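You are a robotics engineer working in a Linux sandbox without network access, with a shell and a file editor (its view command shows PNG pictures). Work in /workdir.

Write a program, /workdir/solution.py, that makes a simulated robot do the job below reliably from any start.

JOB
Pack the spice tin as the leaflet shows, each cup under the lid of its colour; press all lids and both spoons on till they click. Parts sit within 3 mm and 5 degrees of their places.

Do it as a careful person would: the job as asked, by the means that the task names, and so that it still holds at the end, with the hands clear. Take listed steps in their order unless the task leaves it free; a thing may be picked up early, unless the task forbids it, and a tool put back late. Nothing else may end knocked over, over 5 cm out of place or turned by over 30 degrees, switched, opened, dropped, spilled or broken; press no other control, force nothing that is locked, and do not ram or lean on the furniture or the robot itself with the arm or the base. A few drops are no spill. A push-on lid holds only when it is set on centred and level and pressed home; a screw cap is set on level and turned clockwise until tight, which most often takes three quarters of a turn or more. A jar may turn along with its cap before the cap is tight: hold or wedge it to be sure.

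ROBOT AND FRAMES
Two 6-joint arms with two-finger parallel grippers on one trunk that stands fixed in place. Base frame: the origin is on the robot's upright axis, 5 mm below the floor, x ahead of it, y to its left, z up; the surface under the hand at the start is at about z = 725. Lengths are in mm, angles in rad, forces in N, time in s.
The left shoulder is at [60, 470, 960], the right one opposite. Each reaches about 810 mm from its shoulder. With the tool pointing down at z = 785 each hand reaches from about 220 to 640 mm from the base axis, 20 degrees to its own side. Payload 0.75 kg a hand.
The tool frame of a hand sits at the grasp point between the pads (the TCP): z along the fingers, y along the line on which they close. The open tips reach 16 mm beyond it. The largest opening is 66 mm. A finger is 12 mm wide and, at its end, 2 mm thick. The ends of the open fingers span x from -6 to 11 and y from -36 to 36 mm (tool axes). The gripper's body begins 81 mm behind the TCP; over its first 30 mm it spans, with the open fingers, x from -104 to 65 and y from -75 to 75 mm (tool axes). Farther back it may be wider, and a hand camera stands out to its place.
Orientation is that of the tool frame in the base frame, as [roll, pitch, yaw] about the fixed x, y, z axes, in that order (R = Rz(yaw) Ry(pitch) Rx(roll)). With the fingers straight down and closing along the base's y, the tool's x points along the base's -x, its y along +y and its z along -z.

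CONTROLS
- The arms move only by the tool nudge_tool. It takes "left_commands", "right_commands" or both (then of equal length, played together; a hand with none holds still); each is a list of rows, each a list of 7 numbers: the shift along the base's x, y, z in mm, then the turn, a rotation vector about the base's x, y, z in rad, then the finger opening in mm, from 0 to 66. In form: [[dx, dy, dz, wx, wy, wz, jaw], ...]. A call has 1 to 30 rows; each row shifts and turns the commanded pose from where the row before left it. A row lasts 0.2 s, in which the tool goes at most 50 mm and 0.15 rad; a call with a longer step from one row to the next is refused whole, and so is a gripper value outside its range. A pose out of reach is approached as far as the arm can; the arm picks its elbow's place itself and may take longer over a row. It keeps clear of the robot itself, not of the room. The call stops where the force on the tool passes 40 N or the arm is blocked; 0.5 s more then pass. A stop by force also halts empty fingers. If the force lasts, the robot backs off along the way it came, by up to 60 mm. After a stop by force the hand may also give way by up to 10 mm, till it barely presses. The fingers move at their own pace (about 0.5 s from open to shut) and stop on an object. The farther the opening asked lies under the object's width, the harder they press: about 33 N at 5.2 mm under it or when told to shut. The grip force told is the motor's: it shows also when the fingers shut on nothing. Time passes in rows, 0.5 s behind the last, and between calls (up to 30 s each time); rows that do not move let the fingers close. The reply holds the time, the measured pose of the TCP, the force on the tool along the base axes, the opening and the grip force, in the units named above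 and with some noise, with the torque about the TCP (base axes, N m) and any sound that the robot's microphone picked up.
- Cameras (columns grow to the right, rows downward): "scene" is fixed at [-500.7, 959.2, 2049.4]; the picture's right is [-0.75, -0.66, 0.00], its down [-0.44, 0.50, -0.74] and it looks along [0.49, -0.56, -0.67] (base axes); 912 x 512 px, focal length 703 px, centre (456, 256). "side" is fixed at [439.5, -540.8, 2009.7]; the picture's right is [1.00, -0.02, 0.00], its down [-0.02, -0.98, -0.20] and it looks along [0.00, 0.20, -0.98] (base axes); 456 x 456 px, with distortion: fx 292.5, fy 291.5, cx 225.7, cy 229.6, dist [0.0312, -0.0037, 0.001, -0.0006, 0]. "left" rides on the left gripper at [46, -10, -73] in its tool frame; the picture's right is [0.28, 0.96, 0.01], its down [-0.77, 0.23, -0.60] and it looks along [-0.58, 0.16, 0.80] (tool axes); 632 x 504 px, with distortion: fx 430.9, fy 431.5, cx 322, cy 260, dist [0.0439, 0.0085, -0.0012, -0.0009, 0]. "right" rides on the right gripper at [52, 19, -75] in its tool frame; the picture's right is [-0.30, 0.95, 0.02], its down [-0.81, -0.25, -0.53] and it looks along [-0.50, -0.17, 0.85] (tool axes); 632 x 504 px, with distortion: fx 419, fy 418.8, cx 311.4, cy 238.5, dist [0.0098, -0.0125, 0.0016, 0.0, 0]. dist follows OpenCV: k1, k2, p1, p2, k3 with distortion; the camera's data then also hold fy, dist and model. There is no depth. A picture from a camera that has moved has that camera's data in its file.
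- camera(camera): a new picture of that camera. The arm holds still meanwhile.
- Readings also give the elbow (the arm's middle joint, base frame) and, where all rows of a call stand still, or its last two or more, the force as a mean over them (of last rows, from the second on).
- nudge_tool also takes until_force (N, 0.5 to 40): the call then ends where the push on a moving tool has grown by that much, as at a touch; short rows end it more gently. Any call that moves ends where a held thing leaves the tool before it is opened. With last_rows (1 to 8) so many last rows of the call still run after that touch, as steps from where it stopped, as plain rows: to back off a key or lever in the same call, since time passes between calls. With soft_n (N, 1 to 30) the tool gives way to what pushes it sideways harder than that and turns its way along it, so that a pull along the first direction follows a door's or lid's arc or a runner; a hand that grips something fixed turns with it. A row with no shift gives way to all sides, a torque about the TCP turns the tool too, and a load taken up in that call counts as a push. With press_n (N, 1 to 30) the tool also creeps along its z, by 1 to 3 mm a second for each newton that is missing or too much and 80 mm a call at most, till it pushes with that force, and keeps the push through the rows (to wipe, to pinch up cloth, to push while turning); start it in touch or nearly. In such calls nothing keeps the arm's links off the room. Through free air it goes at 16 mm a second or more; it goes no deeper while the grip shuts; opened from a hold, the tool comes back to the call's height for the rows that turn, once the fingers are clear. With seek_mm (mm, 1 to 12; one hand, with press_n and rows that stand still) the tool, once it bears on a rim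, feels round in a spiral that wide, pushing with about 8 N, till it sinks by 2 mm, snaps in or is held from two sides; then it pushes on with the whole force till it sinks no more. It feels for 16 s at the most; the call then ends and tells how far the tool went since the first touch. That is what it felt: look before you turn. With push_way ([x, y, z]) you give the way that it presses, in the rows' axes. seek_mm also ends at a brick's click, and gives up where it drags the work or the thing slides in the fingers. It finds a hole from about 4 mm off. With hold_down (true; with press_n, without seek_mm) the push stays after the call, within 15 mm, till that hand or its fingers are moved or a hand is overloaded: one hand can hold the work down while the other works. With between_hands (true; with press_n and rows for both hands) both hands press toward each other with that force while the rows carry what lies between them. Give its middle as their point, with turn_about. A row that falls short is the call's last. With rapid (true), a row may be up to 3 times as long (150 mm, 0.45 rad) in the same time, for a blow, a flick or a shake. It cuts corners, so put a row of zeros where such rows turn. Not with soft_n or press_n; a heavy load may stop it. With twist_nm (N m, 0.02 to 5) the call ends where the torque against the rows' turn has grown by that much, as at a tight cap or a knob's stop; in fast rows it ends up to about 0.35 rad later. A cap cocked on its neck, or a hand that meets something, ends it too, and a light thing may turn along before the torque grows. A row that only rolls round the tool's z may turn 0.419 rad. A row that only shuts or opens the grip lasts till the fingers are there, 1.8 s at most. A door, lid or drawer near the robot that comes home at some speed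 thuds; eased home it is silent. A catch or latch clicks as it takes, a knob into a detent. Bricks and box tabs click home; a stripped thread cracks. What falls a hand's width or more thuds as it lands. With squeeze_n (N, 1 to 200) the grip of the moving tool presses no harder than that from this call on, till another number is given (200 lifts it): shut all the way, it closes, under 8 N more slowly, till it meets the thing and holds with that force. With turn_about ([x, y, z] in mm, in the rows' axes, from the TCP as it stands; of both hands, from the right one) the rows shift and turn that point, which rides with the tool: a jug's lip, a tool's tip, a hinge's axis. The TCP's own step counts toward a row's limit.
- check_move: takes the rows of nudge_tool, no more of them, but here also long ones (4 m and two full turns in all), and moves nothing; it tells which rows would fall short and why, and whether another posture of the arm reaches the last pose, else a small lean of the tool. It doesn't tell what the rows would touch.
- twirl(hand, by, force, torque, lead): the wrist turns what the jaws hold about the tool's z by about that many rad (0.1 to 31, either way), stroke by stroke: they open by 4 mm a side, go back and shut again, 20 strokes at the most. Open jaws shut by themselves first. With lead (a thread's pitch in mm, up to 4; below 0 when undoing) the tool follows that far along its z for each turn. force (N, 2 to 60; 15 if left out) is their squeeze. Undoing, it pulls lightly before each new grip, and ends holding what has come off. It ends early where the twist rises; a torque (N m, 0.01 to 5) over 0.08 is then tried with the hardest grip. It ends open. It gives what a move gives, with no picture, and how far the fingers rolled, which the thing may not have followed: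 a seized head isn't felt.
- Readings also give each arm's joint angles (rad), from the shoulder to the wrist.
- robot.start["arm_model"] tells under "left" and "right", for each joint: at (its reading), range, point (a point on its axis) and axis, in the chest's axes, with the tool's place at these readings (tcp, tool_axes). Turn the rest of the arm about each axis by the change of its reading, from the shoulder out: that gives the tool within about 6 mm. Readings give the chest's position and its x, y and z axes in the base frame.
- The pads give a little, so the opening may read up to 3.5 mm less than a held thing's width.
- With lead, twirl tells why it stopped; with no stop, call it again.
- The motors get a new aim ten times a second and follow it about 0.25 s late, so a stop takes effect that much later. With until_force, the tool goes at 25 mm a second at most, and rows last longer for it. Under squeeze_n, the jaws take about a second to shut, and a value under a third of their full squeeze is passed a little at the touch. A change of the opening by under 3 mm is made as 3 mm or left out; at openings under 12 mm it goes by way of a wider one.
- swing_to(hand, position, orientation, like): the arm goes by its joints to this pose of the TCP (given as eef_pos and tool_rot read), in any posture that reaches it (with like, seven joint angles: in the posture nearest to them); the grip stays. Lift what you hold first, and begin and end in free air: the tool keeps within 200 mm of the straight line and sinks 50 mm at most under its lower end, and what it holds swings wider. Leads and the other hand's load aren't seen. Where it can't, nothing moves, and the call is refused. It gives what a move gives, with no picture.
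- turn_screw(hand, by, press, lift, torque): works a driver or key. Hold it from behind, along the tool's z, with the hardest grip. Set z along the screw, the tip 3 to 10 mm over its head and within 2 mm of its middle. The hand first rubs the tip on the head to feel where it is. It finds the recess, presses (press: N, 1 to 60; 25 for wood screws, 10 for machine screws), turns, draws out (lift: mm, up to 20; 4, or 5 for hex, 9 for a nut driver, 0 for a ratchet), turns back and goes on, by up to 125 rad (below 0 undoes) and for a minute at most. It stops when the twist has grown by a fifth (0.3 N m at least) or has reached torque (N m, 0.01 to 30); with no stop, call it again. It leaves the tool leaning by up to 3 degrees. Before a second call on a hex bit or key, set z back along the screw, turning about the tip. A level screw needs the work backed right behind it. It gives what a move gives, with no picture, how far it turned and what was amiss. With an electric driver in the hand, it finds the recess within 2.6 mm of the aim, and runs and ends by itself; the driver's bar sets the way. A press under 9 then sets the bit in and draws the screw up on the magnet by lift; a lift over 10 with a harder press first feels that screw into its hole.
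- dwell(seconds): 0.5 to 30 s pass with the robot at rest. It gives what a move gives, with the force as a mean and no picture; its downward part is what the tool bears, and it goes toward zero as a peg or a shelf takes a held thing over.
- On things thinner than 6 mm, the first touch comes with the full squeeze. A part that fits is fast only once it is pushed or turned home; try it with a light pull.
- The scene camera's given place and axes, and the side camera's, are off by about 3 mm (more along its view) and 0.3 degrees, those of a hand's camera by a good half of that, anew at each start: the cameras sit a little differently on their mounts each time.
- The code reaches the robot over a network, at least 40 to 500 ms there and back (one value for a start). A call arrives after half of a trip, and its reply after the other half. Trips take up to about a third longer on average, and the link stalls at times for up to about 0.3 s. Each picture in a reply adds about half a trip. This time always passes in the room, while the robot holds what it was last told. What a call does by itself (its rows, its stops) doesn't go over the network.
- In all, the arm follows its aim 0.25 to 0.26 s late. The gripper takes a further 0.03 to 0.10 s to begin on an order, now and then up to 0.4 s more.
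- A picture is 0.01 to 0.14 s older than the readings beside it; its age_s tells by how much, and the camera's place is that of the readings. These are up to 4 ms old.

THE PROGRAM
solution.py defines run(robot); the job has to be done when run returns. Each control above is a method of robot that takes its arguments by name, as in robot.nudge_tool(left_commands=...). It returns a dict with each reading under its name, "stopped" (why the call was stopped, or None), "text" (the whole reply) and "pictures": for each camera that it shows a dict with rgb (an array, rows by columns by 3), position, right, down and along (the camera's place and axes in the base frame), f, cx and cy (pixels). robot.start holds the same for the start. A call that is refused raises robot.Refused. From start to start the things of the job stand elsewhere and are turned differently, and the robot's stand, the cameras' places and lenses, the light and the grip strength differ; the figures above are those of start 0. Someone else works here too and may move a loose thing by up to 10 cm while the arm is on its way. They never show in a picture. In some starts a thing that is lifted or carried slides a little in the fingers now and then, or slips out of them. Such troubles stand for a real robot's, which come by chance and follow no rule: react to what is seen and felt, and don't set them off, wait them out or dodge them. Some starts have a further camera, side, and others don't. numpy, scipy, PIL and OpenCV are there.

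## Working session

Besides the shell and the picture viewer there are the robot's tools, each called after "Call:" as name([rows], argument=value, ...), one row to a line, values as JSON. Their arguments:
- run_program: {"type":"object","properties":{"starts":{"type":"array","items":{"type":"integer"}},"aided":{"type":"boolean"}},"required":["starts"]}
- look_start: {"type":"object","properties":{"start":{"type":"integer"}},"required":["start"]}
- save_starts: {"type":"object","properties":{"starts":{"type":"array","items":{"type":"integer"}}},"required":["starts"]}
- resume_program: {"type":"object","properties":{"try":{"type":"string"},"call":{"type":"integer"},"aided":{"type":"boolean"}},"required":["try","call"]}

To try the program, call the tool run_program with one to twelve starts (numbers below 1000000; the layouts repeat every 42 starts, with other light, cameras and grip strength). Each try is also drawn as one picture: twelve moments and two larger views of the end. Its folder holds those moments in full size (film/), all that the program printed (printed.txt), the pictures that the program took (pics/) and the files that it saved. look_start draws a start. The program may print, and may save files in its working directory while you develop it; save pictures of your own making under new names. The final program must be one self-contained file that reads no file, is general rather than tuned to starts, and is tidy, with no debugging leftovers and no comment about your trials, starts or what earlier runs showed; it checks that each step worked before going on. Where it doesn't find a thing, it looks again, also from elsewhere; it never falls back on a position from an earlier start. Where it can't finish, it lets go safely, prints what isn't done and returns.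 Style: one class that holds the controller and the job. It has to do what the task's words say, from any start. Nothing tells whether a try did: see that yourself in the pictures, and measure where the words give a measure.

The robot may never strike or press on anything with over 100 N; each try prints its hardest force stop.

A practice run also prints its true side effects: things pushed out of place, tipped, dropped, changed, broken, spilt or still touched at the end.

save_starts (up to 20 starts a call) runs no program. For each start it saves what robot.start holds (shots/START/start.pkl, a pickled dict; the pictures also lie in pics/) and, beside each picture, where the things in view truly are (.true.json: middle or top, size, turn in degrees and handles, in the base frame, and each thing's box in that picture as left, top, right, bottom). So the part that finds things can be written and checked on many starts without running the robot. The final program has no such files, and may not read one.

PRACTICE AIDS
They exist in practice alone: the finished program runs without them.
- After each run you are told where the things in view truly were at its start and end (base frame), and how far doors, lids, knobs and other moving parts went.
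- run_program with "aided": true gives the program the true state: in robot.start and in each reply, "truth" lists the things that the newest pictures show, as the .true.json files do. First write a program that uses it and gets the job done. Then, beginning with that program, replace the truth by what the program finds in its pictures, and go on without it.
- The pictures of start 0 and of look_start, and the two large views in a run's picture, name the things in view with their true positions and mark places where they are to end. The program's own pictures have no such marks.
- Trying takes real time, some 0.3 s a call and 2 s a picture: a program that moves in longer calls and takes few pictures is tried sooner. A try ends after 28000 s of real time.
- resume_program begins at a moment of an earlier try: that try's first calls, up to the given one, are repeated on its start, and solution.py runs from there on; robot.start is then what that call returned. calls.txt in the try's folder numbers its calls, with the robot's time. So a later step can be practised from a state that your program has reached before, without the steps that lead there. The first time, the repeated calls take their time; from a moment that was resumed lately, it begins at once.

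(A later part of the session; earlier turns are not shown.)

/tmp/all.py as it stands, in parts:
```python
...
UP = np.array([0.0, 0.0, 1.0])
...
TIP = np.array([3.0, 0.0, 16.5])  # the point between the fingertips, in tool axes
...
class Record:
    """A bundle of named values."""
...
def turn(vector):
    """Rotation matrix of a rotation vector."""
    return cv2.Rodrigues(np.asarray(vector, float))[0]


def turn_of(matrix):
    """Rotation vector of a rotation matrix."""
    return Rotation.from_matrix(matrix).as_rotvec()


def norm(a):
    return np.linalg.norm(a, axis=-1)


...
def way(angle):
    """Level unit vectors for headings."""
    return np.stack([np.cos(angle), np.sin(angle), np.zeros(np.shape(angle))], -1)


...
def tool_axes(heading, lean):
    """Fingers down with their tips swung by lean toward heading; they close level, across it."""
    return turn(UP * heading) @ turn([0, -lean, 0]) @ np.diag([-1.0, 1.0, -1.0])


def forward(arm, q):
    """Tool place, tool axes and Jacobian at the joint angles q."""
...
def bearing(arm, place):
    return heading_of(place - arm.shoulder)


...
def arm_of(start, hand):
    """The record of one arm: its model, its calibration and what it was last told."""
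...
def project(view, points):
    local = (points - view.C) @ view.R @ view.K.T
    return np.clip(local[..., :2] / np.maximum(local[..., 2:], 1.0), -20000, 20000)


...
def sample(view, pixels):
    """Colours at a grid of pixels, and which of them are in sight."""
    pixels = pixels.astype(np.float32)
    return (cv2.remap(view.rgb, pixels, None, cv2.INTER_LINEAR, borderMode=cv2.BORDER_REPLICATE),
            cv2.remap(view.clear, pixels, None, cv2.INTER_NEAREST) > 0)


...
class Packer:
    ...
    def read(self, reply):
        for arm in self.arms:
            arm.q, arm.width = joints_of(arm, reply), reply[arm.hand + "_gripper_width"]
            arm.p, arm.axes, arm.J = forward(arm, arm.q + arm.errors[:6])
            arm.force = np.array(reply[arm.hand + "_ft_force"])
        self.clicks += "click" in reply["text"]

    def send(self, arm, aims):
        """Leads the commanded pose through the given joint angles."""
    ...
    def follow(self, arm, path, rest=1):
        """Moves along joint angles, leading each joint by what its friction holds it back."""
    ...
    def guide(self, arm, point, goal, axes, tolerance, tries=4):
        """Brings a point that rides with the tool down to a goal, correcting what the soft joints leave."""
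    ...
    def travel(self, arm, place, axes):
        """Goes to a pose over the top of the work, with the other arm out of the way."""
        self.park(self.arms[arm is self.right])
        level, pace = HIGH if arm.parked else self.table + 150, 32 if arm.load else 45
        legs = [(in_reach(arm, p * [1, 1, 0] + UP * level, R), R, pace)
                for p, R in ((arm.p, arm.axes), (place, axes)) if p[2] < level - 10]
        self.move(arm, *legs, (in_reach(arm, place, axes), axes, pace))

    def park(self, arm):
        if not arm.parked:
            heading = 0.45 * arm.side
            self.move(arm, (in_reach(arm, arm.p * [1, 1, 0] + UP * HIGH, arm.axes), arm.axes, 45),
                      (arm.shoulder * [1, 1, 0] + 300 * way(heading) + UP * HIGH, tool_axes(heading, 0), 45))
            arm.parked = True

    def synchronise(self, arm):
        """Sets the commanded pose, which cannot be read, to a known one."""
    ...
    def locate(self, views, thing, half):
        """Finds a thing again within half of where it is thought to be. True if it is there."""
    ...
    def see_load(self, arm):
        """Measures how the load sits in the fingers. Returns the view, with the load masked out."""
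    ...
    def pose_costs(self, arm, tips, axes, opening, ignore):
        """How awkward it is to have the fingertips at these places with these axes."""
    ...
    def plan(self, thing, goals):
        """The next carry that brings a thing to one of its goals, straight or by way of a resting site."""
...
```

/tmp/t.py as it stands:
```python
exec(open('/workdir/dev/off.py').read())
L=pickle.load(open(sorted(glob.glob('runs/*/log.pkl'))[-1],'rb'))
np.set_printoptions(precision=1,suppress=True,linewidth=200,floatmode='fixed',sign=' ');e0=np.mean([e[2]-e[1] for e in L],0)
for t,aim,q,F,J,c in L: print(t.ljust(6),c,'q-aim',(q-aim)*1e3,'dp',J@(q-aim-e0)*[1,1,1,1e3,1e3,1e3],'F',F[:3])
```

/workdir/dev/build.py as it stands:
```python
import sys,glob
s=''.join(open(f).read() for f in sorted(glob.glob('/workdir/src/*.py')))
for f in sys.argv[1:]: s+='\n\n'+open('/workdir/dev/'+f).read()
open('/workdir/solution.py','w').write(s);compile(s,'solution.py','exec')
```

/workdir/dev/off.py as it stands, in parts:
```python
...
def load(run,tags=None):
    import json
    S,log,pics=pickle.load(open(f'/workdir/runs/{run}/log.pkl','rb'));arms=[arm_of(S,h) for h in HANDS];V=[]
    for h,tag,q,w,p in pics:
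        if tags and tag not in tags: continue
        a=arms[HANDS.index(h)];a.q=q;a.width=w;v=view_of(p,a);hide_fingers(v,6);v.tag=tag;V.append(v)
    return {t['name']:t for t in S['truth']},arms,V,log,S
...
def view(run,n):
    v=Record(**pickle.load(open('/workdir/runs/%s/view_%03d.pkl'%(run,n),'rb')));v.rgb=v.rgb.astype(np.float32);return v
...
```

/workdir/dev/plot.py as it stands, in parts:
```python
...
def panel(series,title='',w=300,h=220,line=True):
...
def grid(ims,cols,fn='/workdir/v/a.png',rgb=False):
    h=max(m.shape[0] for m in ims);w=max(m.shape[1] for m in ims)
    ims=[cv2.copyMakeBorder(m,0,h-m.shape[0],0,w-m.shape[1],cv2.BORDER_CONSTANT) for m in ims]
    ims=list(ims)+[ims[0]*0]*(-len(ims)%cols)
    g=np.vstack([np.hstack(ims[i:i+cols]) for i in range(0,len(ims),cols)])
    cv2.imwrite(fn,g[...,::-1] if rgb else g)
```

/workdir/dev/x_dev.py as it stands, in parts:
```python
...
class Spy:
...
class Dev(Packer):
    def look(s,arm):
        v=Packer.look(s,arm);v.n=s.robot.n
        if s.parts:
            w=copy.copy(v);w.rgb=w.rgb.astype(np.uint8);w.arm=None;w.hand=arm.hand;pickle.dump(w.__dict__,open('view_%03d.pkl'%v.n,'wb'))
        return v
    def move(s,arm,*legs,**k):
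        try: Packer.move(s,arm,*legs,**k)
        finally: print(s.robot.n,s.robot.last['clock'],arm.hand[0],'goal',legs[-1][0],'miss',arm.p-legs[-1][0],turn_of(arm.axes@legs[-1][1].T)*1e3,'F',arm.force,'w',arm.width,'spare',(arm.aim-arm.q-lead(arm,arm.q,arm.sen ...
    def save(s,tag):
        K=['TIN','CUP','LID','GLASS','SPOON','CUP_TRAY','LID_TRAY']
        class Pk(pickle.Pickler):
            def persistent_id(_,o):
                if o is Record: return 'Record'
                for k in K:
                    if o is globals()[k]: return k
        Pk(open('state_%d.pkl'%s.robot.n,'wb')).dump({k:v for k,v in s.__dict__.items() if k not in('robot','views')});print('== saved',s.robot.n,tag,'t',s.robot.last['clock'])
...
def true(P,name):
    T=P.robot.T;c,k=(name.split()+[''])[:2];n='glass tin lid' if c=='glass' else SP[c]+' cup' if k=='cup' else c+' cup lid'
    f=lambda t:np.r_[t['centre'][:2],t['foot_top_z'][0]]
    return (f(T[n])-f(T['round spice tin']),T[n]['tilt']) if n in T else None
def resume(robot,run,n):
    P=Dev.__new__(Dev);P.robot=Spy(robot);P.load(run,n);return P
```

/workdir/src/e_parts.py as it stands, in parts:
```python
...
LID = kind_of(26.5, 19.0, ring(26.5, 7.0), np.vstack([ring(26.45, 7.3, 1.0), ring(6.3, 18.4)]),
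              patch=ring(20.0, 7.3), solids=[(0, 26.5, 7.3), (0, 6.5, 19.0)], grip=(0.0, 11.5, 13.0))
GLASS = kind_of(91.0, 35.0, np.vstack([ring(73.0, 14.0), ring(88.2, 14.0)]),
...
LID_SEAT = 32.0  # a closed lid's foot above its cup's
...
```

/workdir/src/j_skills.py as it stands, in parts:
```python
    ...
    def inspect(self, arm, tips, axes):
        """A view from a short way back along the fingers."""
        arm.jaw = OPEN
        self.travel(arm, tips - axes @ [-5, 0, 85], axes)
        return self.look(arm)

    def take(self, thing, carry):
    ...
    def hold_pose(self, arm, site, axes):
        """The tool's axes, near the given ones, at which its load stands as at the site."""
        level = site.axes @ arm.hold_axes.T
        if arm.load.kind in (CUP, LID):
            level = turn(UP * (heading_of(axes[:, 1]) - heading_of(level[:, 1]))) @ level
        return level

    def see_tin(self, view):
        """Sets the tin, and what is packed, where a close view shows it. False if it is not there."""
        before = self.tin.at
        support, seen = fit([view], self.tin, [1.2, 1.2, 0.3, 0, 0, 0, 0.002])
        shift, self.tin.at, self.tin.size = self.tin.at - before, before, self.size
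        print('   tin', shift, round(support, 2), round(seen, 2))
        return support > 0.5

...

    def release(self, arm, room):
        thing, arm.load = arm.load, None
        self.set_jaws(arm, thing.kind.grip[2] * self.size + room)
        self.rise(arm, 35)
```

```bash
cd /workdir && python /tmp/t.py
```

```text
same   12.5 q-aim [ 1.1  8.4 -5.1 -3.5  2.7  2.6] dp [-1.4 -1.3 -0.9  1.3 -0.4  3.1] F [ 1.1  0.5  2.2]
same   15.3 q-aim [-1.8  1.1  8.0 -2.0 -3.8 -1.3] dp [-1.7  1.2 -1.1  0.5 -0.2  2.8] F [ 1.6 -2.1  3.8]
same   18.2 q-aim [-3.0  4.1  1.9 -1.2 -3.7 -9.0] dp [-0.3  0.2 -0.7 -1.4 -2.8 -3.2] F [ 1.7 -0.2  4.5]
same   21.0 q-aim [-3.7  5.6  0.6 -0.5 -3.8 -4.1] dp [ 0.1  0.1 -1.0 -2.4 -1.5  2.5] F [ 1.7 -1.8  3.5]
same   23.8 q-aim [-1.6  4.0  2.1 -2.2 -3.7 -1.1] dp [-0.8 -0.1 -0.7 -1.7 -2.2  2.7] F [ 1.9 -1.0  5.2]
same   26.6 q-aim [-1.8  6.4  2.6  0.9 -1.5 -4.5] dp [-1.6  0.3 -2.2  0.9  2.6  0.7] F [-1.2  3.4  2.7]
same   29.4 q-aim [-5.1  7.1  1.6  2.8  7.0 -6.7] dp [-1.4  2.3 -2.5  6.5  8.8  2.6] F [-7.6 10.0  0.3]
same   32.2 q-aim [-3.0  7.8 -0.8  0.7  5.5 -4.1] dp [-1.4  1.0 -2.1  4.8  5.7  2.3] F [-3.5  4.1  2.3]
same   35.0 q-aim [-3.9  7.5  0.1 -1.0  1.8 -6.5] dp [-0.5  1.1 -2.1  3.8  2.1  0.1] F [-3.7  5.2  2.1]
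same   37.8 q-aim [ -4.8   8.3  -8.0   3.2   8.7 -13.6] dp [ 0.0  0.1 -0.2  1.9  3.9 -4.3] F [-0.8  2.3  2.4]
norest 40.4 q-aim [-2.5  0.3  0.4  0.9  2.9 -3.9] dp [-1.1  0.3  1.5 -2.2  0.4  2.0] F [ 0.1 -0.1  4.4]
norest 43.0 q-aim [-3.9  7.6 -5.7  0.8  8.8 -4.6] dp [-0.5  0.6 -0.6  3.4  4.6  2.7] F [-3.0  4.2  2.5]
norest 45.6 q-aim [ -6.5   7.5  -8.2   4.2   3.2 -13.7] dp [ 1.3 -0.4  0.5 -3.8  0.5 -2.4] F [ 0.5  0.4  2.8]
norest 48.2 q-aim [-2.0  7.7 -6.8 -1.6  6.7 -4.0] dp [-0.5 -0.3 -0.2  2.3  0.9  0.5] F [ 1.9 -1.1  4.5]
norest 50.8 q-aim [ -7.2  11.7 -10.1   3.1   8.9  -9.8] dp [ 1.2  0.7 -1.3  2.6  5.3  1.8] F [-1.8  2.3  3.2]
norest 53.4 q-aim [ -6.7   8.3 -12.4   2.8  11.7  -9.5] dp [ 1.3  0.2  1.0  0.5  3.4  1.4] F [ 2.4 -0.9  3.1]
norest 56.0 q-aim [-2.7  4.3 -8.2 -0.2 12.5 -6.2] dp [-0.6  0.1  1.8  2.6  2.3 -0.4] F [ 1.0 -0.7  4.0]
norest 58.6 q-aim [-6.5  6.1 -8.1 -0.8 12.2 -9.4] dp [ 0.9  1.5  0.8  4.6  2.4  0.0] F [-2.0  3.7  2.4]
norest 61.3 q-aim [ -7.8   5.8  -8.5   3.3  10.8 -13.1] dp [ 1.2  1.1  1.1  1.0  3.4 -0.9] F [ 1.1  0.4  4.3]
norest 64.0 q-aim [ -8.2   5.7 -10.0   4.5  12.1 -13.7] dp [ 1.3  1.0  1.6  0.2  4.1 -0.5] F [ 0.7  0.9  3.8]
slow   70.0 q-aim [-4.4  8.9 -9.7 -0.8 12.8 -9.3] dp [ 0.2  0.7 -0.1  6.0  3.5 -2.0] F [ 2.4 -2.1  5.6]
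slow   76.0 q-aim [ -6.9   9.4 -12.3   2.6  13.7 -13.5] dp [ 1.1  0.7  0.4  3.6  4.6 -2.4] F [-0.7  3.0  3.3]
slow   82.0 q-aim [ -7.8  12.0 -13.2   6.2  16.7 -18.4] dp [ 0.7  1.0 -0.8  5.7  9.5 -5.0] F [-3.9  6.4  1.1]
slow   88.1 q-aim [ -5.0  11.4 -16.8   2.9  17.5 -15.1] dp [ 0.6 -0.3  0.6  4.6  5.3 -5.7] F [-1.5  2.9  2.6]
slow   94.1 q-aim [ -7.5   8.7 -12.6   4.7  17.5 -18.3] dp [ 0.7  1.1  0.7  5.1  7.2 -5.8] F [ 2.3 -1.5  6.3]
slow   100.1 q-aim [ -3.4   9.7 -12.8   1.0  22.5  -9.4] dp [-1.1  0.9  0.1 10.7  9.4 -2.4] F [-3.0  4.0  3.4]
slow   106.1 q-aim [ -6.6  10.9 -18.9   6.1  21.8 -15.3] dp [ 0.7 -0.0  1.4  4.1  8.7 -3.2] F [ 1.7 -1.5  4.5]
slow   112.1 q-aim [ -6.1  10.0 -16.3   5.2  19.1 -14.8] dp [ 0.5  0.1  1.1  3.9  7.6 -3.6] F [ 0.2  0.9  2.9]
slow   118.1 q-aim [ -4.5   6.5 -13.3   5.6  18.2 -11.7] dp [-0.5 -0.1  2.0  2.1  7.5 -1.9] F [ 1.2 -1.3  3.8]
slow   124.2 q-aim [ -5.5   7.8 -15.7   6.1  20.7 -15.7] dp [-0.1  0.0  2.0  3.3  8.0 -4.8] F [ 0.4  1.0  3.5]
swing  126.2 q-aim [-2.2  8.3 -8.0 -2.1  3.1 -1.5] dp [ 0.3 -1.0  0.0 -1.0 -1.6  3.0] F [ 1.4 -0.6  3.9]
swing  128.3 q-aim [-0.6  2.3  1.8 -4.3 -7.3  0.9] dp [-0.4 -0.9  0.5 -5.2 -6.8  2.9] F [ 0.9 -0.3  3.6]
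swing  130.4 q-aim [-0.9  3.3  0.9 -7.7 -5.5 -0.7] dp [ 0.1 -0.4  0.1 -1.6 -8.4  0.3] F [ 2.3  0.0  3.9]
swing  132.5 q-aim [-2.3  5.0 -2.1 -2.2 -2.8 -4.4] dp [ 0.1 -0.7  0.1 -3.1 -4.2  0.1] F [ 0.7 -0.7  3.6]
swing  134.6 q-aim [-1.7  4.2  0.6 -3.9 -7.2 -1.2] dp [ 0.2 -0.7 -0.2 -4.6 -6.4  2.1] F [ 1.4 -0.4  3.3]
swing  136.6 q-aim [-2.6  5.0 -3.0 -3.8  0.1 -4.1] dp [ 0.3 -0.2  0.3 -0.7 -4.1  0.2] F [ 0.9 -1.0  3.7]
swing  138.7 q-aim [-0.0  5.7 -3.4 -7.4 -0.3  2.6] dp [-0.2 -0.8  0.0  0.4 -5.7  2.8] F [-0.5  0.0  2.8]
swing  140.8 q-aim [-2.2  3.8  0.4 -1.8 -5.4 -4.5] dp [-0.1 -0.6  0.0 -4.3 -4.7  0.1] F [ 1.3 -0.7  3.5]
swing  142.8 q-aim [-2.5  3.2  2.1 -0.3 -9.0 -4.1] dp [-0.0 -0.9 -0.0 -7.3 -5.1  1.4] F [ 1.5 -0.6  3.1]
swing  144.9 q-aim [-2.9  3.6  1.1 -0.4 -5.6 -4.3] dp [-0.0 -0.4 -0.1 -5.0 -3.5  1.6] F [ 0.6 -0.8  3.9]
rswing 147.0 q-aim [-3.2  5.5 -4.2  0.4  0.9 -3.3] dp [ 0.1 -0.5  0.3 -3.1 -0.8  3.1] F [ 0.5 -2.0  3.6]
rswing 149.1 q-aim [-2.6  4.6 -1.7 -2.7 -2.2 -7.0] dp [ 0.2 -0.3  0.2 -2.1 -4.6 -2.3] F [ 1.8 -0.8  4.6]
rswing 151.1 q-aim [-2.5  4.3 -0.1 -2.3 -4.7 -4.6] dp [ 0.1 -0.5 -0.1 -3.5 -4.7  0.1] F [ 1.4 -1.1  4.6]
rswing 153.0 q-aim [-2.2  2.4  4.3 -2.1 -7.5 -6.6] dp [-0.4 -0.0 -0.4 -3.6 -5.0 -2.0] F [ 0.0 -0.9  4.0]
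rswing 155.1 q-aim [-0.2  4.5 -1.8 -7.9 -2.0  0.2] dp [-0.1 -0.6  0.2 -0.1 -7.2  0.4] F [ 1.0 -0.4  3.5]
rswing 157.2 q-aim [-2.3  2.7  1.7 -1.9 -6.6 -6.1] dp [-0.1 -0.5  0.2 -4.8 -5.6 -1.3] F [ 1.6 -0.1  4.1]
rswing 159.2 q-aim [-3.1  5.7 -2.1  1.3 -2.7 -8.7] dp [-0.0 -0.7 -0.3 -3.9 -1.8 -1.9] F [ 1.2  0.4  3.3]
rswing 161.3 q-aim [-3.8  3.7 -0.9 -0.6 -4.5 -2.8] dp [ 0.6 -0.4  0.5 -5.7 -3.9  3.9] F [ 0.7 -0.5  2.9]
rswing 163.4 q-aim [-1.4  4.4 -0.1 -5.1 -7.1  2.2] dp [ 0.3 -0.9 -0.1 -4.7 -6.9  4.5] F [ 1.6 -1.3  2.8]
rswing 165.6 q-aim [-3.4  5.7 -2.5 -0.3 -1.4 -6.4] dp [ 0.2 -0.3 -0.2 -2.6 -2.0  0.1] F [ 0.7 -0.4  3.5]
rswing 167.8 q-aim [-1.8  3.7  0.7 -5.0 -5.5 -0.5] dp [ 0.1 -0.3 -0.0 -2.9 -6.3  2.4] F [ 0.9 -0.4  4.7]
rswing 169.8 q-aim [-1.6  6.4 -4.4 -2.5 -0.4 -1.4] dp [-0.0 -0.9 -0.0 -2.1 -3.0  2.3] F [ 0.0 -1.2  2.7]
rswing 171.9 q-aim [-2.2  4.2 -0.1 -2.6 -5.8 -6.0] dp [ 0.1 -0.7 -0.0 -4.2 -5.8 -1.8] F [ 1.2 -0.3  3.3]
rswing 174.0 q-aim [-1.4  5.8 -2.2 -4.9 -3.0 -3.7] dp [ 0.1 -0.7 -0.3 -1.3 -5.6 -1.1] F [ 0.0 -0.7  3.4]
```

```bash
cd /workdir && cat > /tmp/t.py <<'E'
exec(open('/workdir/dev/off.py').read())
L=pickle.load(open('runs/019_start35/log.pkl','rb'));q0=L[0][2];a0=L[0][1]
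a=arm_of(pickle.load(open('shots/35/start.pkl','rb')),'left')
np.set_printoptions(precision=2,suppress=True,linewidth=200,floatmode='fixed',sign=' ')
def tau(e):
    p,R,J=forward(a,e[2]);Jw=J[:3]+np.cross(J[3:].T,-a.tool_length*R[:,2]).T;return -(Jw.T@e[3][:3])[:3]/1e3
ims=[]
for j in range(3):
    E=[e for e in L if e[0]=='j%d'%j];ims.append(panel([([(e[1]-e[2])[j]*1e3 for e in E],[tau(e)[j] for e in E])],'tau vs aim-q %d'%j,500,260))
for j in range(3): ims.append(panel([(range(len(L)),[tau(e)[j] for e in L])],'tau %d'%j,500,260))
for j in range(3): ims.append(panel([(range(len(L)),[(e[1]-e[2])[j]*1e3 for e in L]),(range(len(L)),[(e[2]-q0)[j]*1e3 for e in L])],'aim-q, q %d'%j,500,260))
grid(ims,3)
for e in L[60:88]: print(e[0],((e[2]-q0)*1e3)[[1,2,4]],((e[1]-e[2])*1e3)[[1,2,4]],tau(e),e[3][3:]/1e3)
E
python /tmp/t.py
```

```text
j1 [ 5.19 -1.55  6.94] [-18.47  -3.56  -5.24] [ 0.58  1.15  0.43] [ 0.27  0.23 -0.05]
j1 [ 4.90 -1.89  7.08] [-26.18  -3.22  -5.37] [-0.17 -0.10  0.08] [ 0.25  0.19 -0.01]
j1 [ 4.29 -1.22  3.93] [-33.56  -3.89  -2.23] [ 0.38 -2.03 -1.19] [-0.07 -0.09 -0.04]
j1 [ 4.67 -1.77  7.24] [-41.95  -3.33  -5.54] [-0.05 -3.01 -1.41] [-0.17 -0.17 -0.03]
j1 [-0.28 -1.11  2.42] [-44.99  -3.99  -0.71] [-0.22 -3.52  1.26] [ 0.29  0.17 -0.02]
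j1 [-6.61 -0.68  6.43] [-46.67  -4.42  -4.72] [-0.00 -3.53  0.61] [ 0.29  0.16 -0.03]
j1 [-11.84  -0.83   6.55] [-49.43  -4.28  -4.85] [-0.34 -4.05 -0.99] [-0.04 -0.11 -0.03]
j1 [-11.28  -1.04   2.17] [-42.00  -4.07  -0.47] [ 0.29 -3.06 -0.70] [-0.04 -0.11 -0.02]
j1 [-11.52   1.00  -1.53] [-33.76  -6.11   3.24] [-0.01 -2.51  1.35] [ 0.25  0.20 -0.01]
j1 [-11.97  -1.90   7.99] [-25.31  -3.21  -6.29] [-0.01 -0.31 -2.12] [-0.28 -0.24  0.01]
j1 [-11.32   0.13  -1.78] [-17.96  -5.24   3.49] [ 0.41  0.59  1.63] [ 0.28  0.19 -0.05]
j1 [-10.50   0.46   5.12] [-10.77  -5.56  -3.42] [ 0.61  1.52 -1.97] [-0.27 -0.18 -0.01]
j1 [-4.81 -0.03 -0.12] [-8.46 -5.08  1.82] [ 0.42  1.83 -0.23] [-0.22 -0.21  0.00]
j1 [ 4.91  1.90  3.56] [-10.18  -7.01  -1.85] [ 0.38  1.83 -1.53] [-0.25 -0.21 -0.03]
j2 [ 7.29 -3.98  3.19] [-12.56  -5.12  -1.49] [ 0.11  1.14  0.71] [ 0.24  0.17 -0.01]
j2 [ 6.47 -7.35  3.28] [-11.75  -5.76  -1.57] [ 0.56  1.85 -1.81] [-0.21 -0.20 -0.03]
j2 [  7.41 -15.45  10.56] [-12.68  -1.66  -8.86] [-0.15  1.97 -1.90] [-0.29 -0.23 -0.05]
j2 [  7.84 -15.94   7.37] [-13.12  -5.17  -5.66] [ 0.28  2.30 -0.04] [ 0.22  0.18  0.01]
j2 [  7.28 -20.73   8.23] [-12.56  -4.38  -6.53] [ 0.41  1.57 -2.02] [-0.25 -0.21 -0.02]
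j2 [  7.14 -20.66   5.70] [-12.41  -8.44  -4.00] [ 0.38  1.95 -0.80] [ 0.14  0.12 -0.04]
j2 [  7.30 -32.81  11.10] [-12.57  -0.30  -9.40] [ 0.11  1.47 -2.04] [-0.25 -0.20 -0.05]
j2 [  7.88 -32.69  10.76] [-13.15   3.58  -9.05] [-0.04  1.74  1.94] [ 0.26  0.22 -0.02]
j2 [  8.52 -24.27   3.78] [-13.80  -0.84  -2.08] [ 0.00  0.91  1.50] [ 0.27  0.19  0.01]
j2 [  7.83 -16.79   8.13] [-13.11  -4.32  -6.43] [ 0.47  1.56 -1.80] [-0.28 -0.18 -0.02]
j2 [  8.36 -17.52   7.47] [-13.63   0.42  -5.77] [ 0.43  1.62  1.03] [ 0.30  0.22 -0.02]
j2 [ 8.34 -5.74 -3.18] [-13.62  -7.37   4.88] [ 0.41  1.09  1.89] [ 0.26  0.21 -0.02]
j2 [ 8.42 -5.75  5.77] [-13.70  -3.35  -4.06] [ 0.18  1.11 -0.49] [-0.26 -0.14 -0.02]
j2 [ 8.56 -5.44  5.72] [-13.84   0.33  -4.02] [ 0.18  1.24  1.58] [ 0.20  0.22 -0.03]
```

View /workdir/v/a.png

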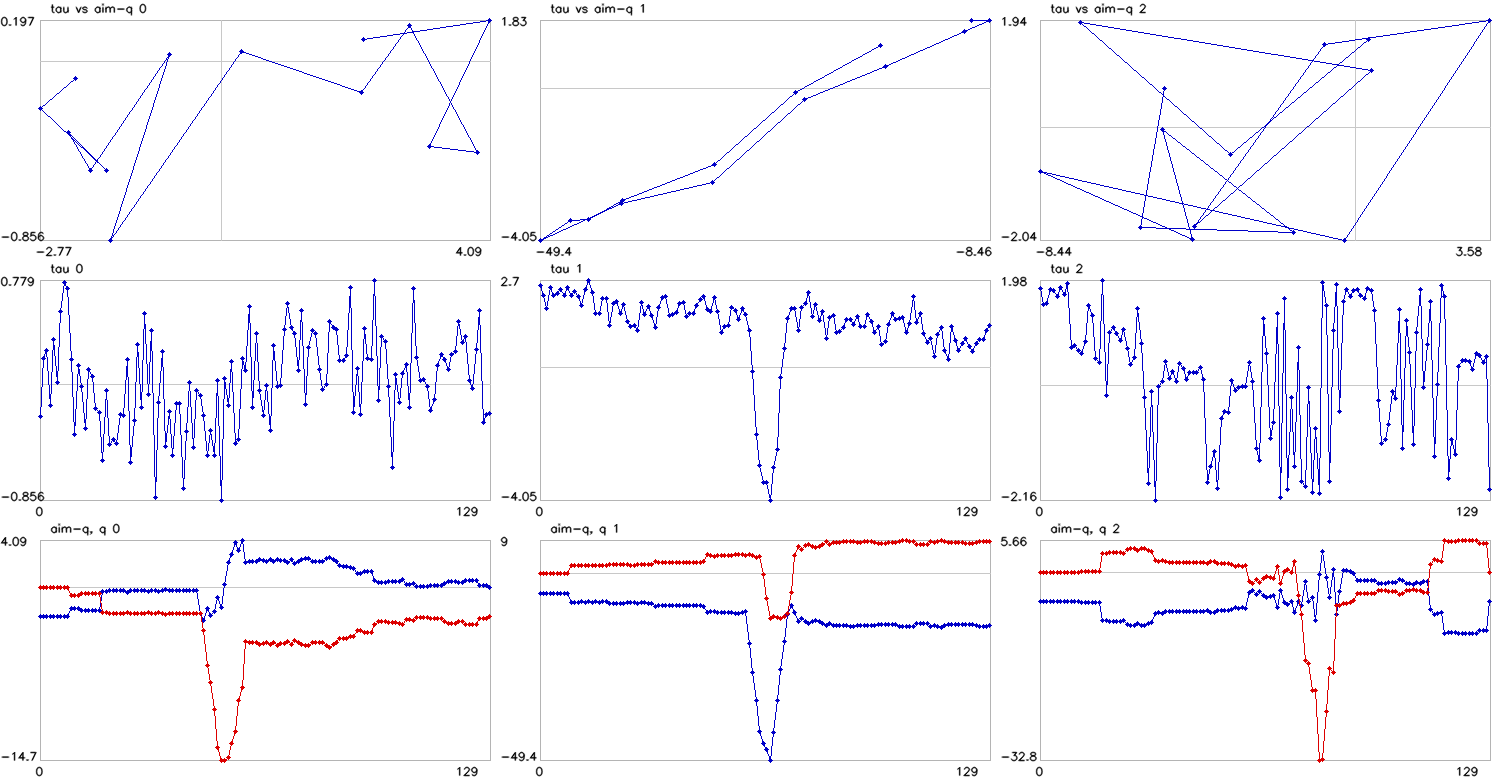

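```bash
cd /workdir && cat > dev/x_id.py <<'E'
from scipy.optimize import lsq_linear
def run(robot):
    P=Dev(Spy(robot));P.table=720;L=[];rng=np.random.default_rng(0)
    for a in P.arms: P.park(a);P.synchronise(a)
    x=P.robot.T['round spice tin']['centre'][0]
    a,h,r,lean,sw=(P.left,-.9,600,.3,0) if abs(x-346)<3 else (P.right,.9,450,0.1,1.) if abs(x-425)<3 else (P.right,.9,540,0.1,-1.5)
    R=tool_axes(h+sw,lean);pt=np.array([3,0,28.]);G=a.shoulder*[1,1,0]+r*way(h)+UP*860
    om=(way(h+np.pi/2)+way(h)*(1 if sw>=0 else -1))*.007
    def Jp(): J=a.J.copy();J[:3]+=np.cross(J[3:].T,a.axes@pt).T;return J
    P.travel(a,G+UP*40-R@pt,R)
    for rep in range(6):
      for mode in 'ABC':
        g=G+np.r_[rng.normal(size=2)*4,0]
        R0,R1=(turn(-om*6)@R,turn(-om*3.5)@R) if mode=='C' else (R,R)
        P.move(a,(g+UP*35-R0@pt,R0,20),(g+UP*15-R1@pt,R1,6))
        for k in range(6):
            if k:
                t=g+UP*(15-3*k);J=Jp();miss=np.r_[t-a.p-a.axes@pt,turn_of(R@a.axes.T)];w=np.array([1,1,.5,15,15,15]);lo,hi=np.full(6,-1.),np.full(6,1.)
                if mode=='B': lo[1]=.001
                if mode=='C':
                    n=np.linalg.solve(J,np.r_[0,0,0,om]);m=np.array([.0015,.002,.005,.004,.006,0])*np.sign(n);m=np.where(abs(n)>abs(m),m,n);lo[n>0]=m[n>0];hi[n<0]=m[n<0];lo[5],hi[5]=-1,1
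                s=lsq_linear(J*w[:,None],miss*w,bounds=(lo,hi),method='bvls').x
                P.follow(a,[a.q+s/2,a.q+s])
            e=a.p+a.axes@pt-g-UP*(15-3*k);L.append((mode,k,[e@way(h),e@way(h+np.pi/2),e[2],norm(turn_of(R@a.axes.T))*1e3,a.force@way(h),a.force[2]]))
    for m in 'ABC':
        for ks in ((0,),(1,),(2,3,4,5)):
            D=np.array([e[2] for e in L if e[0]==m and e[1] in ks]);print(m,ks,'mean',' '.join('%.2f'%x for x in D.mean(0)),'| sd',' '.join('%.2f'%x for x in D.std(0)),'| max',' '.join('%.2f'%x for x in abs(D).max(0)))
E
python dev/build.py x_dev.py x_id.py
```

```text
(no output)
```

Call:
run_program(starts=[35,0,2], aided=true)

```text
start 35: the program ran to its end; ended at 155 s after 113 calls; force stops 0; side effects: none; picture: runs/021_start35/film.png
truly, at the start (base frame, mm): round spice tin middle [346.0, -61.0, 754.0], turned 167.0 degrees; salt cup middle [428.0, -335.0, 748.0], turned 54.0 degrees; turmeric cup middle [303.0, -365.0, 748.0], turned 18.0 degrees; mustard cup middle [374.0, -386.0, 748.0], turned 109.0 degrees; chilli cup middle [429.0, -222.0, 748.0], turned 92.0 degrees; cardamom cup middle [366.0, -318.0, 748.0], turned 86.0 degrees; masala cup middle [360.0, -224.0, 748.0], turned 10.0 degrees; cumin cup middle [293.0, -292.0, 748.0], turned 163.0 degrees; white cup lid middle [315.0, 426.0, 739.0], turned -94.0 degrees; yellow cup lid middle [417.0, 298.0, 739.0], turned 69.0 degrees; black cup lid middle [387.0, 419.0, 739.0], turned 107.0 degrees; red cup lid middle [299.0, 361.0, 739.0], turned 74.0 degrees; green cup lid middle [429.0, 362.0, 739.0], turned 80.0 degrees; orange cup lid middle [359.0, 348.0, 739.0], turned -54.0 degrees; brown cup lid middle [339.0, 288.0, 739.0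], turned 155.0 degrees; glass tin lid middle [388.0, 162.0, 747.0], turned -13.0 degrees
truly, at the end (base frame, mm): round spice tin middle [346.0, -61.0, 754.0], turned 167.0 degrees; salt cup middle [428.0, -335.0, 748.0], turned 54.0 degrees; turmeric cup middle [303.0, -365.0, 748.0], turned 18.0 degrees; mustard cup middle [374.0, -386.0, 748.0], turned 109.0 degrees; chilli cup middle [429.0, -222.0, 748.0], turned 92.0 degrees; cardamom cup middle [366.0, -318.0, 748.0], turned 86.0 degrees; masala cup middle [360.0, -224.0, 748.0], turned 10.0 degrees; cumin cup middle [293.0, -292.0, 748.0], turned 163.0 degrees; white cup lid middle [315.0, 426.0, 739.0], turned -94.0 degrees; yellow cup lid middle [417.0, 298.0, 739.0], turned 69.0 degrees; black cup lid middle [387.0, 419.0, 739.0], turned 107.0 degrees; red cup lid middle [299.0, 361.0, 739.0], turned 74.0 degrees; green cup lid middle [429.0, 362.0, 739.0], turned 80.0 degrees; orange cup lid middle [359.0, 348.0, 739.0], turned -54.0 degrees; brown cup lid middle [339.0, 288.0, 739.0], turned 155.0 degrees; glass tin lid middle [388.0, 162.0, 747.0], turned -13.0 degrees
A (0,) mean 0.61 0.31 -0.17 4.39 2.27 4.62 | sd 0.72 0.72 0.71 1.23 2.73 0.72 | max 1.87 1.34 1.13 6.48 4.45 6.00
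A (1,) mean 0.06 0.21 0.05 5.12 5.36 3.27 | sd 0.65 0.41 1.56 1.70 10.81 2.23 | max 0.87 0.66 1.84 7.52 25.96 6.10
A (2, 3, 4, 5) mean -0.01 -0.02 0.06 4.57 0.43 3.87 | sd 0.59 0.61 1.20 2.25 7.39 1.92 | max 1.52 2.20 3.05 9.74 25.77 5.90
B (0,) mean -0.27 -0.24 0.51 5.04 2.59 5.60 | sd 0.88 0.82 0.76 1.98 0.77 0.44 | max 1.52 1.40 1.85 8.77 3.39 6.30
B (1,) mean -0.32 0.09 -1.54 5.32 -5.50 2.82 | sd 0.71 0.78 1.95 1.46 12.00 3.02 | max 1.72 1.50 5.60 7.84 22.46 5.80
B (2, 3, 4, 5) mean -0.12 0.02 -0.03 5.24 -2.29 3.42 | sd 0.74 0.78 1.63 2.38 9.29 2.56 | max 1.42 1.90 3.37 10.02 21.57 6.50
C (0,) mean -0.12 0.23 0.59 36.27 -5.82 2.77 | sd 0.92 0.44 1.14 2.18 4.85 1.55 | max 1.79 0.94 2.77 40.92 12.09 5.70
C (1,) mean -0.80 0.30 -0.34 4.65 -21.76 -1.28 | sd 0.63 0.50 0.67 1.68 0.31 0.43 | max 1.62 0.86 1.32 6.78 22.15 1.90
C (2, 3, 4, 5) mean -0.12 -0.11 0.04 21.50 -19.82 -0.82 | sd 0.50 0.33 0.85 8.93 5.06 1.57 | max 1.18 0.61 2.26 35.16 23.29 5.10

start 0: the program ran to its end; ended at 151 s after 113 calls; force stops 0; side effects: none; picture: runs/021_start0/film.png
truly, at the start (base frame, mm): round spice tin middle [425.0, -130.0, 754.0], turned 1.0 degrees; salt cup middle [438.0, -470.0, 747.0], turned -66.0 degrees; turmeric cup middle [562.0, -338.0, 747.0], turned -172.0 degrees; mustard cup middle [493.0, -369.0, 747.0], turned -179.0 degrees; chilli cup middle [495.0, -303.0, 747.0], turned 42.0 degrees; cardamom cup middle [529.0, -441.0, 747.0], turned 22.0 degrees; masala cup middle [423.0, -315.0, 747.0], turned -122.0 degrees; cumin cup middle [397.0, -383.0, 747.0], turned 148.0 degrees; white cup lid middle [498.0, 296.0, 739.0], turned 113.0 degrees; yellow cup lid middle [579.0, 277.0, 739.0], turned -145.0 degrees; black cup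 lid middle [527.0, 230.0, 739.0], turned -134.0 degrees; red cup lid middle [433.0, 237.0, 739.0], turned 148.0 degrees; green cup lid middle [554.0, 338.0, 739.0], turned -153.0 degrees; orange cup lid middle [441.0, 376.0, 739.0], turned -38.0 degrees; brown cup lid middle [437.0, 307.0, 739.0], turned 89.0 degrees; glass tin lid middle [479.0, 94.0, 747.0], turned -168.0 degrees
truly, at the end (base frame, mm): round spice tin middle [425.0, -130.0, 754.0], turned 1.0 degrees; salt cup middle [438.0, -470.0, 747.0], turned -66.0 degrees; turmeric cup middle [562.0, -338.0, 747.0], turned -172.0 degrees; mustard cup middle [493.0, -369.0, 747.0], turned -179.0 degrees; chilli cup middle [495.0, -303.0, 747.0], turned 42.0 degrees; cardamom cup middle [529.0, -441.0, 747.0], turned 22.0 degrees; masala cup middle [423.0, -315.0, 747.0], turned -122.0 degrees; cumin cup middle [397.0, -383.0, 747.0], turned 148.0 degrees; white cup lid middle [498.0, 296.0, 739.0], turned 113.0 degrees; yellow cup lid middle [579.0, 277.0, 739.0], turned -145.0 degrees; black cup lid middle [527.0, 230.0, 739.0], turned -134.0 degrees; red cup lid middle [433.0, 237.0, 739.0], turned 148.0 degrees; green cup lid middle [554.0, 338.0, 739.0], turned -153.0 degrees; orange cup lid middle [441.0, 376.0, 739.0], turned -38.0 degrees; brown cup lid middle [437.0, 307.0, 739.0], turned 89.0 degrees; glass tin lid middle [479.0, 94.0, 747.0], turned -168.0 degrees
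A (0,) mean 0.82 -1.02 1.40 2.99 2.67 5.78 | sd 0.66 1.26 0.93 1.06 0.50 0.51 | max 1.78 2.83 2.57 4.14 3.40 6.50
A (1,) mean -0.13 -0.21 -0.55 4.04 2.40 5.88 | sd 0.44 0.60 0.47 0.82 0.79 0.75 | max 0.89 1.04 1.24 4.91 3.26 6.80
A (2, 3, 4, 5) mean -0.24 0.08 -0.15 3.93 -1.07 4.32 | sd 0.66 0.57 0.84 1.33 5.32 2.24 | max 1.38 1.56 1.85 6.75 15.57 7.00
B (0,) mean 0.44 -0.65 0.81 4.74 2.61 5.92 | sd 1.10 1.09 0.64 1.30 0.41 0.67 | max 1.94 2.31 1.89 6.32 3.19 6.60
B (1,) mean -0.33 0.29 -0.24 4.75 1.88 5.32 | sd 0.36 0.33 0.77 2.32 1.50 1.41 | max 1.04 0.75 1.39 8.61 3.60 6.60
B (2, 3, 4, 5) mean -0.11 0.05 -0.02 4.59 -1.59 4.04 | sd 0.73 0.50 1.25 2.29 5.89 2.19 | max 1.47 1.40 2.67 8.31 15.10 6.30
C (0,) mean -0.04 0.08 0.91 38.42 1.80 5.43 | sd 0.84 0.85 0.83 0.93 1.66 0.68 | max 1.43 1.29 1.87 39.50 2.78 6.50
C (1,) mean -0.75 0.35 -1.33 3.68 -14.91 -1.82 | sd 0.64 0.53 0.52 2.16 0.71 0.33 | max 1.70 1.22 1.83 7.83 15.69 2.30
C (2, 3, 4, 5) mean 0.10 0.15 0.05 24.49 -13.68 -0.94 | sd 0.65 0.63 0.64 12.18 2.35 0.97 | max 1.70 1.54 1.28 43.70 16.13 2.40

start 2: the program ran to its end; ended at 155 s after 113 calls; force stops 0; side effects: none; picture: runs/021_start2/film.png
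truly, at the start (base frame, mm): round spice tin middle [434.0, -210.0, 745.0], turned -108.0 degrees; salt cup middle [367.0, -468.0, 739.0], turned 100.0 degrees; turmeric cup middle [453.0, -485.0, 739.0], turned -125.0 degrees; mustard cup middle [438.0, -407.0, 739.0], turned 148.0 degrees; chilli cup middle [308.0, -426.0, 739.0], turned 28.0 degrees; cardamom cup middle [310.0, -510.0, 739.0], turned -168.0 degrees; masala cup middle [386.0, -364.0, 739.0], turned -148.0 degrees; cumin cup middle [378.0, -548.0, 739.0], turned -67.0 degrees; white cup lid middle [484.0, 213.0, 731.0], turned -33.0 degrees; yellow cup lid middle [550.0, 126.0, 731.0], turned -92.0 degrees; black cup lid middle [534.0, 249.0, 731.0], turned -128.0 degrees; red cup lid middle [588.0, 220.0, 731.0], turned -10.0 degrees; green cup lid middle [490.0, 119.0, 731.0], turned -57.0 degrees; orange cup lid middle [542.0, 184.0, 731.0], turned -174.0 degrees; brown cup lid middle [608.0, 139.0, 731.0], turned 64.0 degrees; glass tin lid middle [480.0, -11.0, 739.0], turned 122.0 degrees
truly, at the end (base frame, mm): round spice tin middle [434.0, -210.0, 745.0], turned -108.0 degrees; salt cup middle [367.0, -468.0, 739.0], turned 100.0 degrees; turmeric cup middle [453.0, -485.0, 739.0], turned -125.0 degrees; mustard cup middle [438.0, -407.0, 739.0], turned 148.0 degrees; chilli cup middle [308.0, -426.0, 739.0], turned 28.0 degrees; cardamom cup middle [310.0, -510.0, 739.0], turned -168.0 degrees; masala cup middle [386.0, -364.0, 739.0], turned -148.0 degrees; cumin cup middle [378.0, -548.0, 739.0], turned -67.0 degrees; white cup lid middle [484.0, 213.0, 731.0], turned -33.0 degrees; yellow cup lid middle [550.0, 126.0, 731.0], turned -92.0 degrees; black cup lid middle [534.0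, 249.0, 731.0], turned -128.0 degrees; red cup lid middle [588.0, 220.0, 731.0], turned -10.0 degrees; green cup lid middle [490.0, 119.0, 731.0], turned -57.0 degrees; orange cup lid middle [542.0, 184.0, 731.0], turned -174.0 degrees; brown cup lid middle [608.0, 139.0, 731.0], turned 64.0 degrees; glass tin lid middle [480.0, -11.0, 739.0], turned 122.0 degrees
A (0,) mean 1.29 -0.02 0.93 9.33 7.47 6.33 | sd 0.87 0.62 0.48 3.27 1.05 0.76 | max 2.48 1.04 1.70 14.71 8.92 7.40
A (1,) mean -0.48 -0.05 -0.46 5.40 -0.48 1.93 | sd 0.89 0.56 1.00 4.15 17.35 2.95 | max 1.96 1.10 2.12 13.24 30.99 6.50
A (2, 3, 4, 5) mean -0.08 0.06 -0.02 6.17 5.05 2.45 | sd 1.14 0.82 1.84 3.50 14.29 3.25 | max 2.58 1.94 3.21 17.31 29.36 6.60
B (0,) mean 0.53 -0.09 0.90 7.84 6.00 6.07 | sd 1.40 0.86 1.91 4.93 1.57 0.70 | max 3.22 1.69 3.87 14.85 7.74 7.00
B (1,) mean -0.47 -0.15 -0.84 4.63 -3.61 3.05 | sd 0.93 0.52 1.06 2.57 10.88 3.00 | max 1.75 0.93 2.84 8.64 18.90 5.90
B (2, 3, 4, 5) mean -0.02 -0.05 -0.34 5.35 -1.53 3.40 | sd 0.89 0.68 1.54 2.10 10.05 2.57 | max 1.98 1.78 4.44 12.68 26.85 6.40
C (0,) mean 0.17 -0.31 1.63 37.98 1.61 4.92 | sd 1.02 0.62 1.86 4.70 6.32 2.11 | max 1.61 1.27 4.67 45.03 10.50 6.90
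C (1,) mean -2.33 0.05 -2.00 8.07 -26.30 -3.37 | sd 0.61 0.64 0.84 2.54 0.54 0.51 | max 3.38 1.15 2.88 11.33 26.84 4.00
C (2, 3, 4, 5) mean -0.07 0.08 -0.05 23.66 -25.05 -2.78 | sd 0.48 0.35 0.85 10.94 5.26 1.42 | max 0.79 0.81 2.31 41.57 28.29 4.30
```

```bash
cd /workdir && python - <<'E'
s=open('src/j_skills.py').read()
i=s.index('    def see_tin');j=s.index('    def release')
s=s[:i]+'''    def vantage(self, arm, view, thing, place, axes):
        """The tool place near the given one from which a thing shows best past the load in the view."""
        places = place + np.mgrid[-70:71:10, -70:71:10, 0:1].reshape(3, -1).T
        edge = thing.at + thing.size * thing.kind.outline[:, :3] @ thing.axes.T
        seen = sample(view, project(view, (edge - places[:, None]) @ axes @ view.axes.T + view.p))[1].mean(1)
        costs = self.pose_costs(arm, places + axes @ TIP, np.tile(axes, (len(places), 1, 1)), arm.width, arm.load)
        return places[np.argmax(np.minimum(seen, 0.85) - 0.002 * norm(places - place) - np.minimum(costs, 50) / 20)]

'''+s[j:]
open('src/j_skills.py','w').write(s)
E
sed -i 's/grip=(0.0, 11.5, 13.0)/grip=(0.0, 9.5, 13.0)/' src/e_parts.py
cat > dev/x_lid.py <<'E'
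KP=1e3*np.array([200,265,600,150,150,100])
def run(robot):
    P=resume(robot,'016_start35',242)
    for i in (0,):
        c,l=P.cups[i],P.lids[i]
        site=Record(at=c.at+P.size*UP*LID_SEAT,axes=np.eye(3),packed=True)
        carry=P.plan(l,[site]);a=carry.arm;print(l.name,round(carry.cost,1),a.hand,carry.take[:,2],carry.leave[:,2],carry.site is site)
        P.take(l,carry);h=a.hold,a.hold_axes;v=P.see_load(a);print('   width',a.width,'hold',a.hold-h[0],turn_of(a.hold_axes@h[1].T)*1e3)
        over=np.r_[site.at[:2],P.tin.at[2]+78]
        P.travel(a,P.vantage(a,v,c,over-carry.leave@a.hold,carry.leave),carry.leave);v=P.see_load(a);R=P.hold_pose(a,site,carry.leave)
        print('   hold',a.hold-h[0],turn_of(a.hold_axes@h[1].T)*1e3)
        b=c.at;print('   cup',P.locate([v],c,8),c.at-b);site.at=c.at+P.size*UP*LID_SEAT
        u=turn(-UP*bearing(a,site.at));t=u[1]
        def show(tag): print('  ',tag,u@(a.p+a.axes@a.hold-site.at),u@turn_of(a.axes@R.T)*1e3,'F',u@a.force,a.width,P.clicks,'aim-q',(a.aim-a.q)*1e3)
        P.guide(a,a.hold,site.at+UP*20,R,2);P.save('over')
        P.guide(a,a.hold,site.at+UP*12,R,.7);P.guide(a,a.hold,site.at+UP*8,R,.5,6);show('above')
        P.guide(a,a.hold,site.at+UP*1,R,.7,1);show('in')
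        for f in range(3,34,3):
            J=a.J.copy();J[:3]+=np.cross(J[3:].T,a.axes@a.hold).T
            fix=np.linalg.solve(J,np.r_[(site.at-a.p-a.axes@a.hold)[:2],0,0,0,0])*.7
            n=P.clicks;P.send(a,[a.aim+fix-J[2]*3/KP]*2);show(f)
            if f%9==0 or P.clicks>n: P.look(a)
            if P.clicks>n: print(P.robot.last['text'][:1500]);break
            if norm(a.force)>33: break
        P.send(a,[a.aim+J[2]*f/KP]*2);show('back')
        P.release(a,16);l.at=site.at;l.packed=True
        v=P.inspect(a,site.at+UP*10,carry.leave);print('   seen',P.locate([v],l,8),u@(l.at-site.at),'true',true(P,l.name),true(P,c.name))
        P.save(l.name)
E
python dev/build.py x_dev.py x_lid.py
```

```text
(no output)
```

Call:
resume_program(try="016_start35", call=242, aided=true)

```text
start 35: the program ran to its end; ended at 507 s after 42 calls; force stops 0; side effects: none; picture: runs/022_start35/film.png
truly, at the start (base frame, mm): round spice tin middle [346.0, -61.0, 754.0], turned 167.0 degrees; salt cup middle [428.0, -335.0, 748.0], turned 54.0 degrees; turmeric cup middle [303.0, -365.0, 748.0], turned 18.0 degrees; mustard cup middle [374.0, -386.0, 748.0], turned 109.0 degrees; chilli cup middle [429.0, -222.0, 748.0], turned 92.0 degrees; cardamom cup middle [366.0, -318.0, 748.0], turned 86.0 degrees; masala cup middle [360.0, -224.0, 748.0], turned 10.0 degrees; cumin cup middle [293.0, -292.0, 748.0], turned 163.0 degrees; white cup lid middle [315.0, 426.0, 739.0], turned -94.0 degrees; yellow cup lid middle [417.0, 298.0, 739.0], turned 69.0 degrees; black cup lid middle [387.0, 419.0, 739.0], turned 107.0 degrees; red cup lid middle [299.0, 361.0, 739.0], turned 74.0 degrees; green cup lid middle [429.0, 362.0, 739.0],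 turned 80.0 degrees; orange cup lid middle [359.0, 348.0, 739.0], turned -54.0 degrees; brown cup lid middle [339.0, 288.0, 739.0], turned 155.0 degrees; glass tin lid middle [388.0, 162.0, 747.0], turned -13.0 degrees
truly, at the end (base frame, mm): round spice tin middle [346.0, -59.0, 754.0], turned 165.0 degrees; salt cup middle [342.0, -60.0, 748.0], turned 94.0 degrees; turmeric cup middle [315.0, -105.0, 748.0], turned 59.0 degrees; mustard cup middle [369.0, -106.0, 748.0], turned -142.0 degrees; chilli cup middle [400.0, -64.0, 748.0], turned 72.0 degrees; cardamom cup middle [379.0, -15.0, 748.0], turned 95.0 degrees; masala cup middle [328.0, -6.0, 748.0], turned 125.0 degrees; cumin cup middle [291.0, -55.0, 748.0], turned -66.0 degrees; white cup lid middle [342.0, -60.0, 769.0], turned 135.0 degrees; yellow cup lid middle [417.0, 298.0, 739.0], turned 69.0 degrees; black cup lid middle [387.0, 419.0, 739.0], turned 107.0 degrees; red cup lid middle [299.0, 361.0, 739.0], turned 74.0 degrees; green cup lid middle [429.0, 362.0, 739.0], turned 80.0 degrees; orange cup lid middle [359.0, 348.0, 739.0], turned -54.0 degrees; brown cup lid middle [339.0, 288.0, 739.0], turned 155.0 degrees; glass tin lid middle [388.0, 162.0, 747.0], turned -13.0 degrees
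white lid 0.6 left [ 0.1  0.2 -1. ] [ 0.1 -0.2 -1. ] True
   width 10.9 hold [-0.4 -0.4  0.7] [-1.6 -8.4  0.3]
   hold [-0.4 -0.4  0.6] [-0.6 -8.8  0.1]
   cup True [-3.8  3.5  0.5]
== saved 256 over t 479.1
   above [ 0.3 -0.2  8. ] [  2.2 -10.   -4.1] F [27.7 -1.  -4.6] 10.9 0 aim-q [ -5.7 -54.8   7.4   1.1 -10.6  -3.6]
   in [-0.8  0.3  0.6] [ 1.1 -8.9 -5.8] F [-20.8  -2.5   4.7] 10.9 0 aim-q [-4.7 -9.   2.8 -0.7 -8.5 -0.1]
   3 [0.3 0.4 0.6] [ 1.  -5.  -5.1] F [-22.6  -1.5   8.2] 10.9 0 aim-q [ -4.1  -8.1  16.3  -0.8 -17.8  -0.1]
  ! 267 {'heard': 'snap'}
   6 [ 0.5  0.3 -0.5] [  1.  -10.5  -5.3] F [-10.3  -0.8   8.2] 10.9 0 aim-q [-3.7  0.3 10.1 -0.9 -5.4  0.4]
   9 [ 0.6  0.3 -0.5] [  1.  -10.4  -5.3] F [-15.9  -1.   10.2] 10.9 0 aim-q [-3.4  5.2 15.5 -0.9 -6.7  0.8]
   12 [ 0.6  0.2 -0.7] [ -0.6 -10.3  -4.9] F [-13.9  -1.1  13.3] 10.9 0 aim-q [-2.6  9.6 20.9 -2.8 -7.7  1.9]
   15 [ 0.7  0.4 -0.8] [  0.2 -11.5  -5.1] F [-1.6 -0.  17.2] 10.9 0 aim-q [-2.4 14.8 25.  -2.  -6.7  2. ]
   18 [ 0.6  0.3 -1. ] [  1.1 -12.1  -5.5] F [16.8  0.1 19.7] 10.9 0 aim-q [-2.3 20.1 28.9 -1.1 -6.2  2.1]
   21 [ 0.5  0.3 -1.7] [  1.1 -12.2  -5.5] F [16.3  0.3 20.6] 10.9 0 aim-q [-1.9 24.4 32.5 -1.2 -5.   2.6]
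   24 [ 0.1  0.2 -2.5] [  1.  -11.7  -5.7] F [15.4  0.5 21.8] 10.9 0 aim-q [-1.7 29.5 34.5 -1.3 -3.6  3. ]
   27 [-0.3  0.4 -3.6] [  0.1 -11.7  -4.8] F [12.1  0.5 23.3] 10.9 0 aim-q [-0.7 35.9 33.1 -2.4  0.6  3.5]
   30 [-0.3  0.4 -3.7] [  0.1 -12.8  -5. ] F [ 8.3  0.  26. ] 10.9 0 aim-q [-0.3 44.4 30.6 -2.5  4.7  4.2]
   33 [-0.3  0.4 -3.8] [  0.1 -13.1  -5.1] F [26.   1.  30.4] 10.9 0 aim-q [ 0.2 52.  30.1 -2.6  6.9  4.7]
   back [-0.7  0.2 -2.7] [  0.7 -13.2  -3.5] F [-12.2   0.8   3.6] 10.9 0 aim-q [ -0.4 -18.3   9.   -1.5  -1.1   2.2]
   seen True [ 0.  -5.2 -0.7] true (array([-4., -1., 34.]), 0) (array([-4., -1.,  4.]), 0)
== saved 284 white lid t 506.7
```

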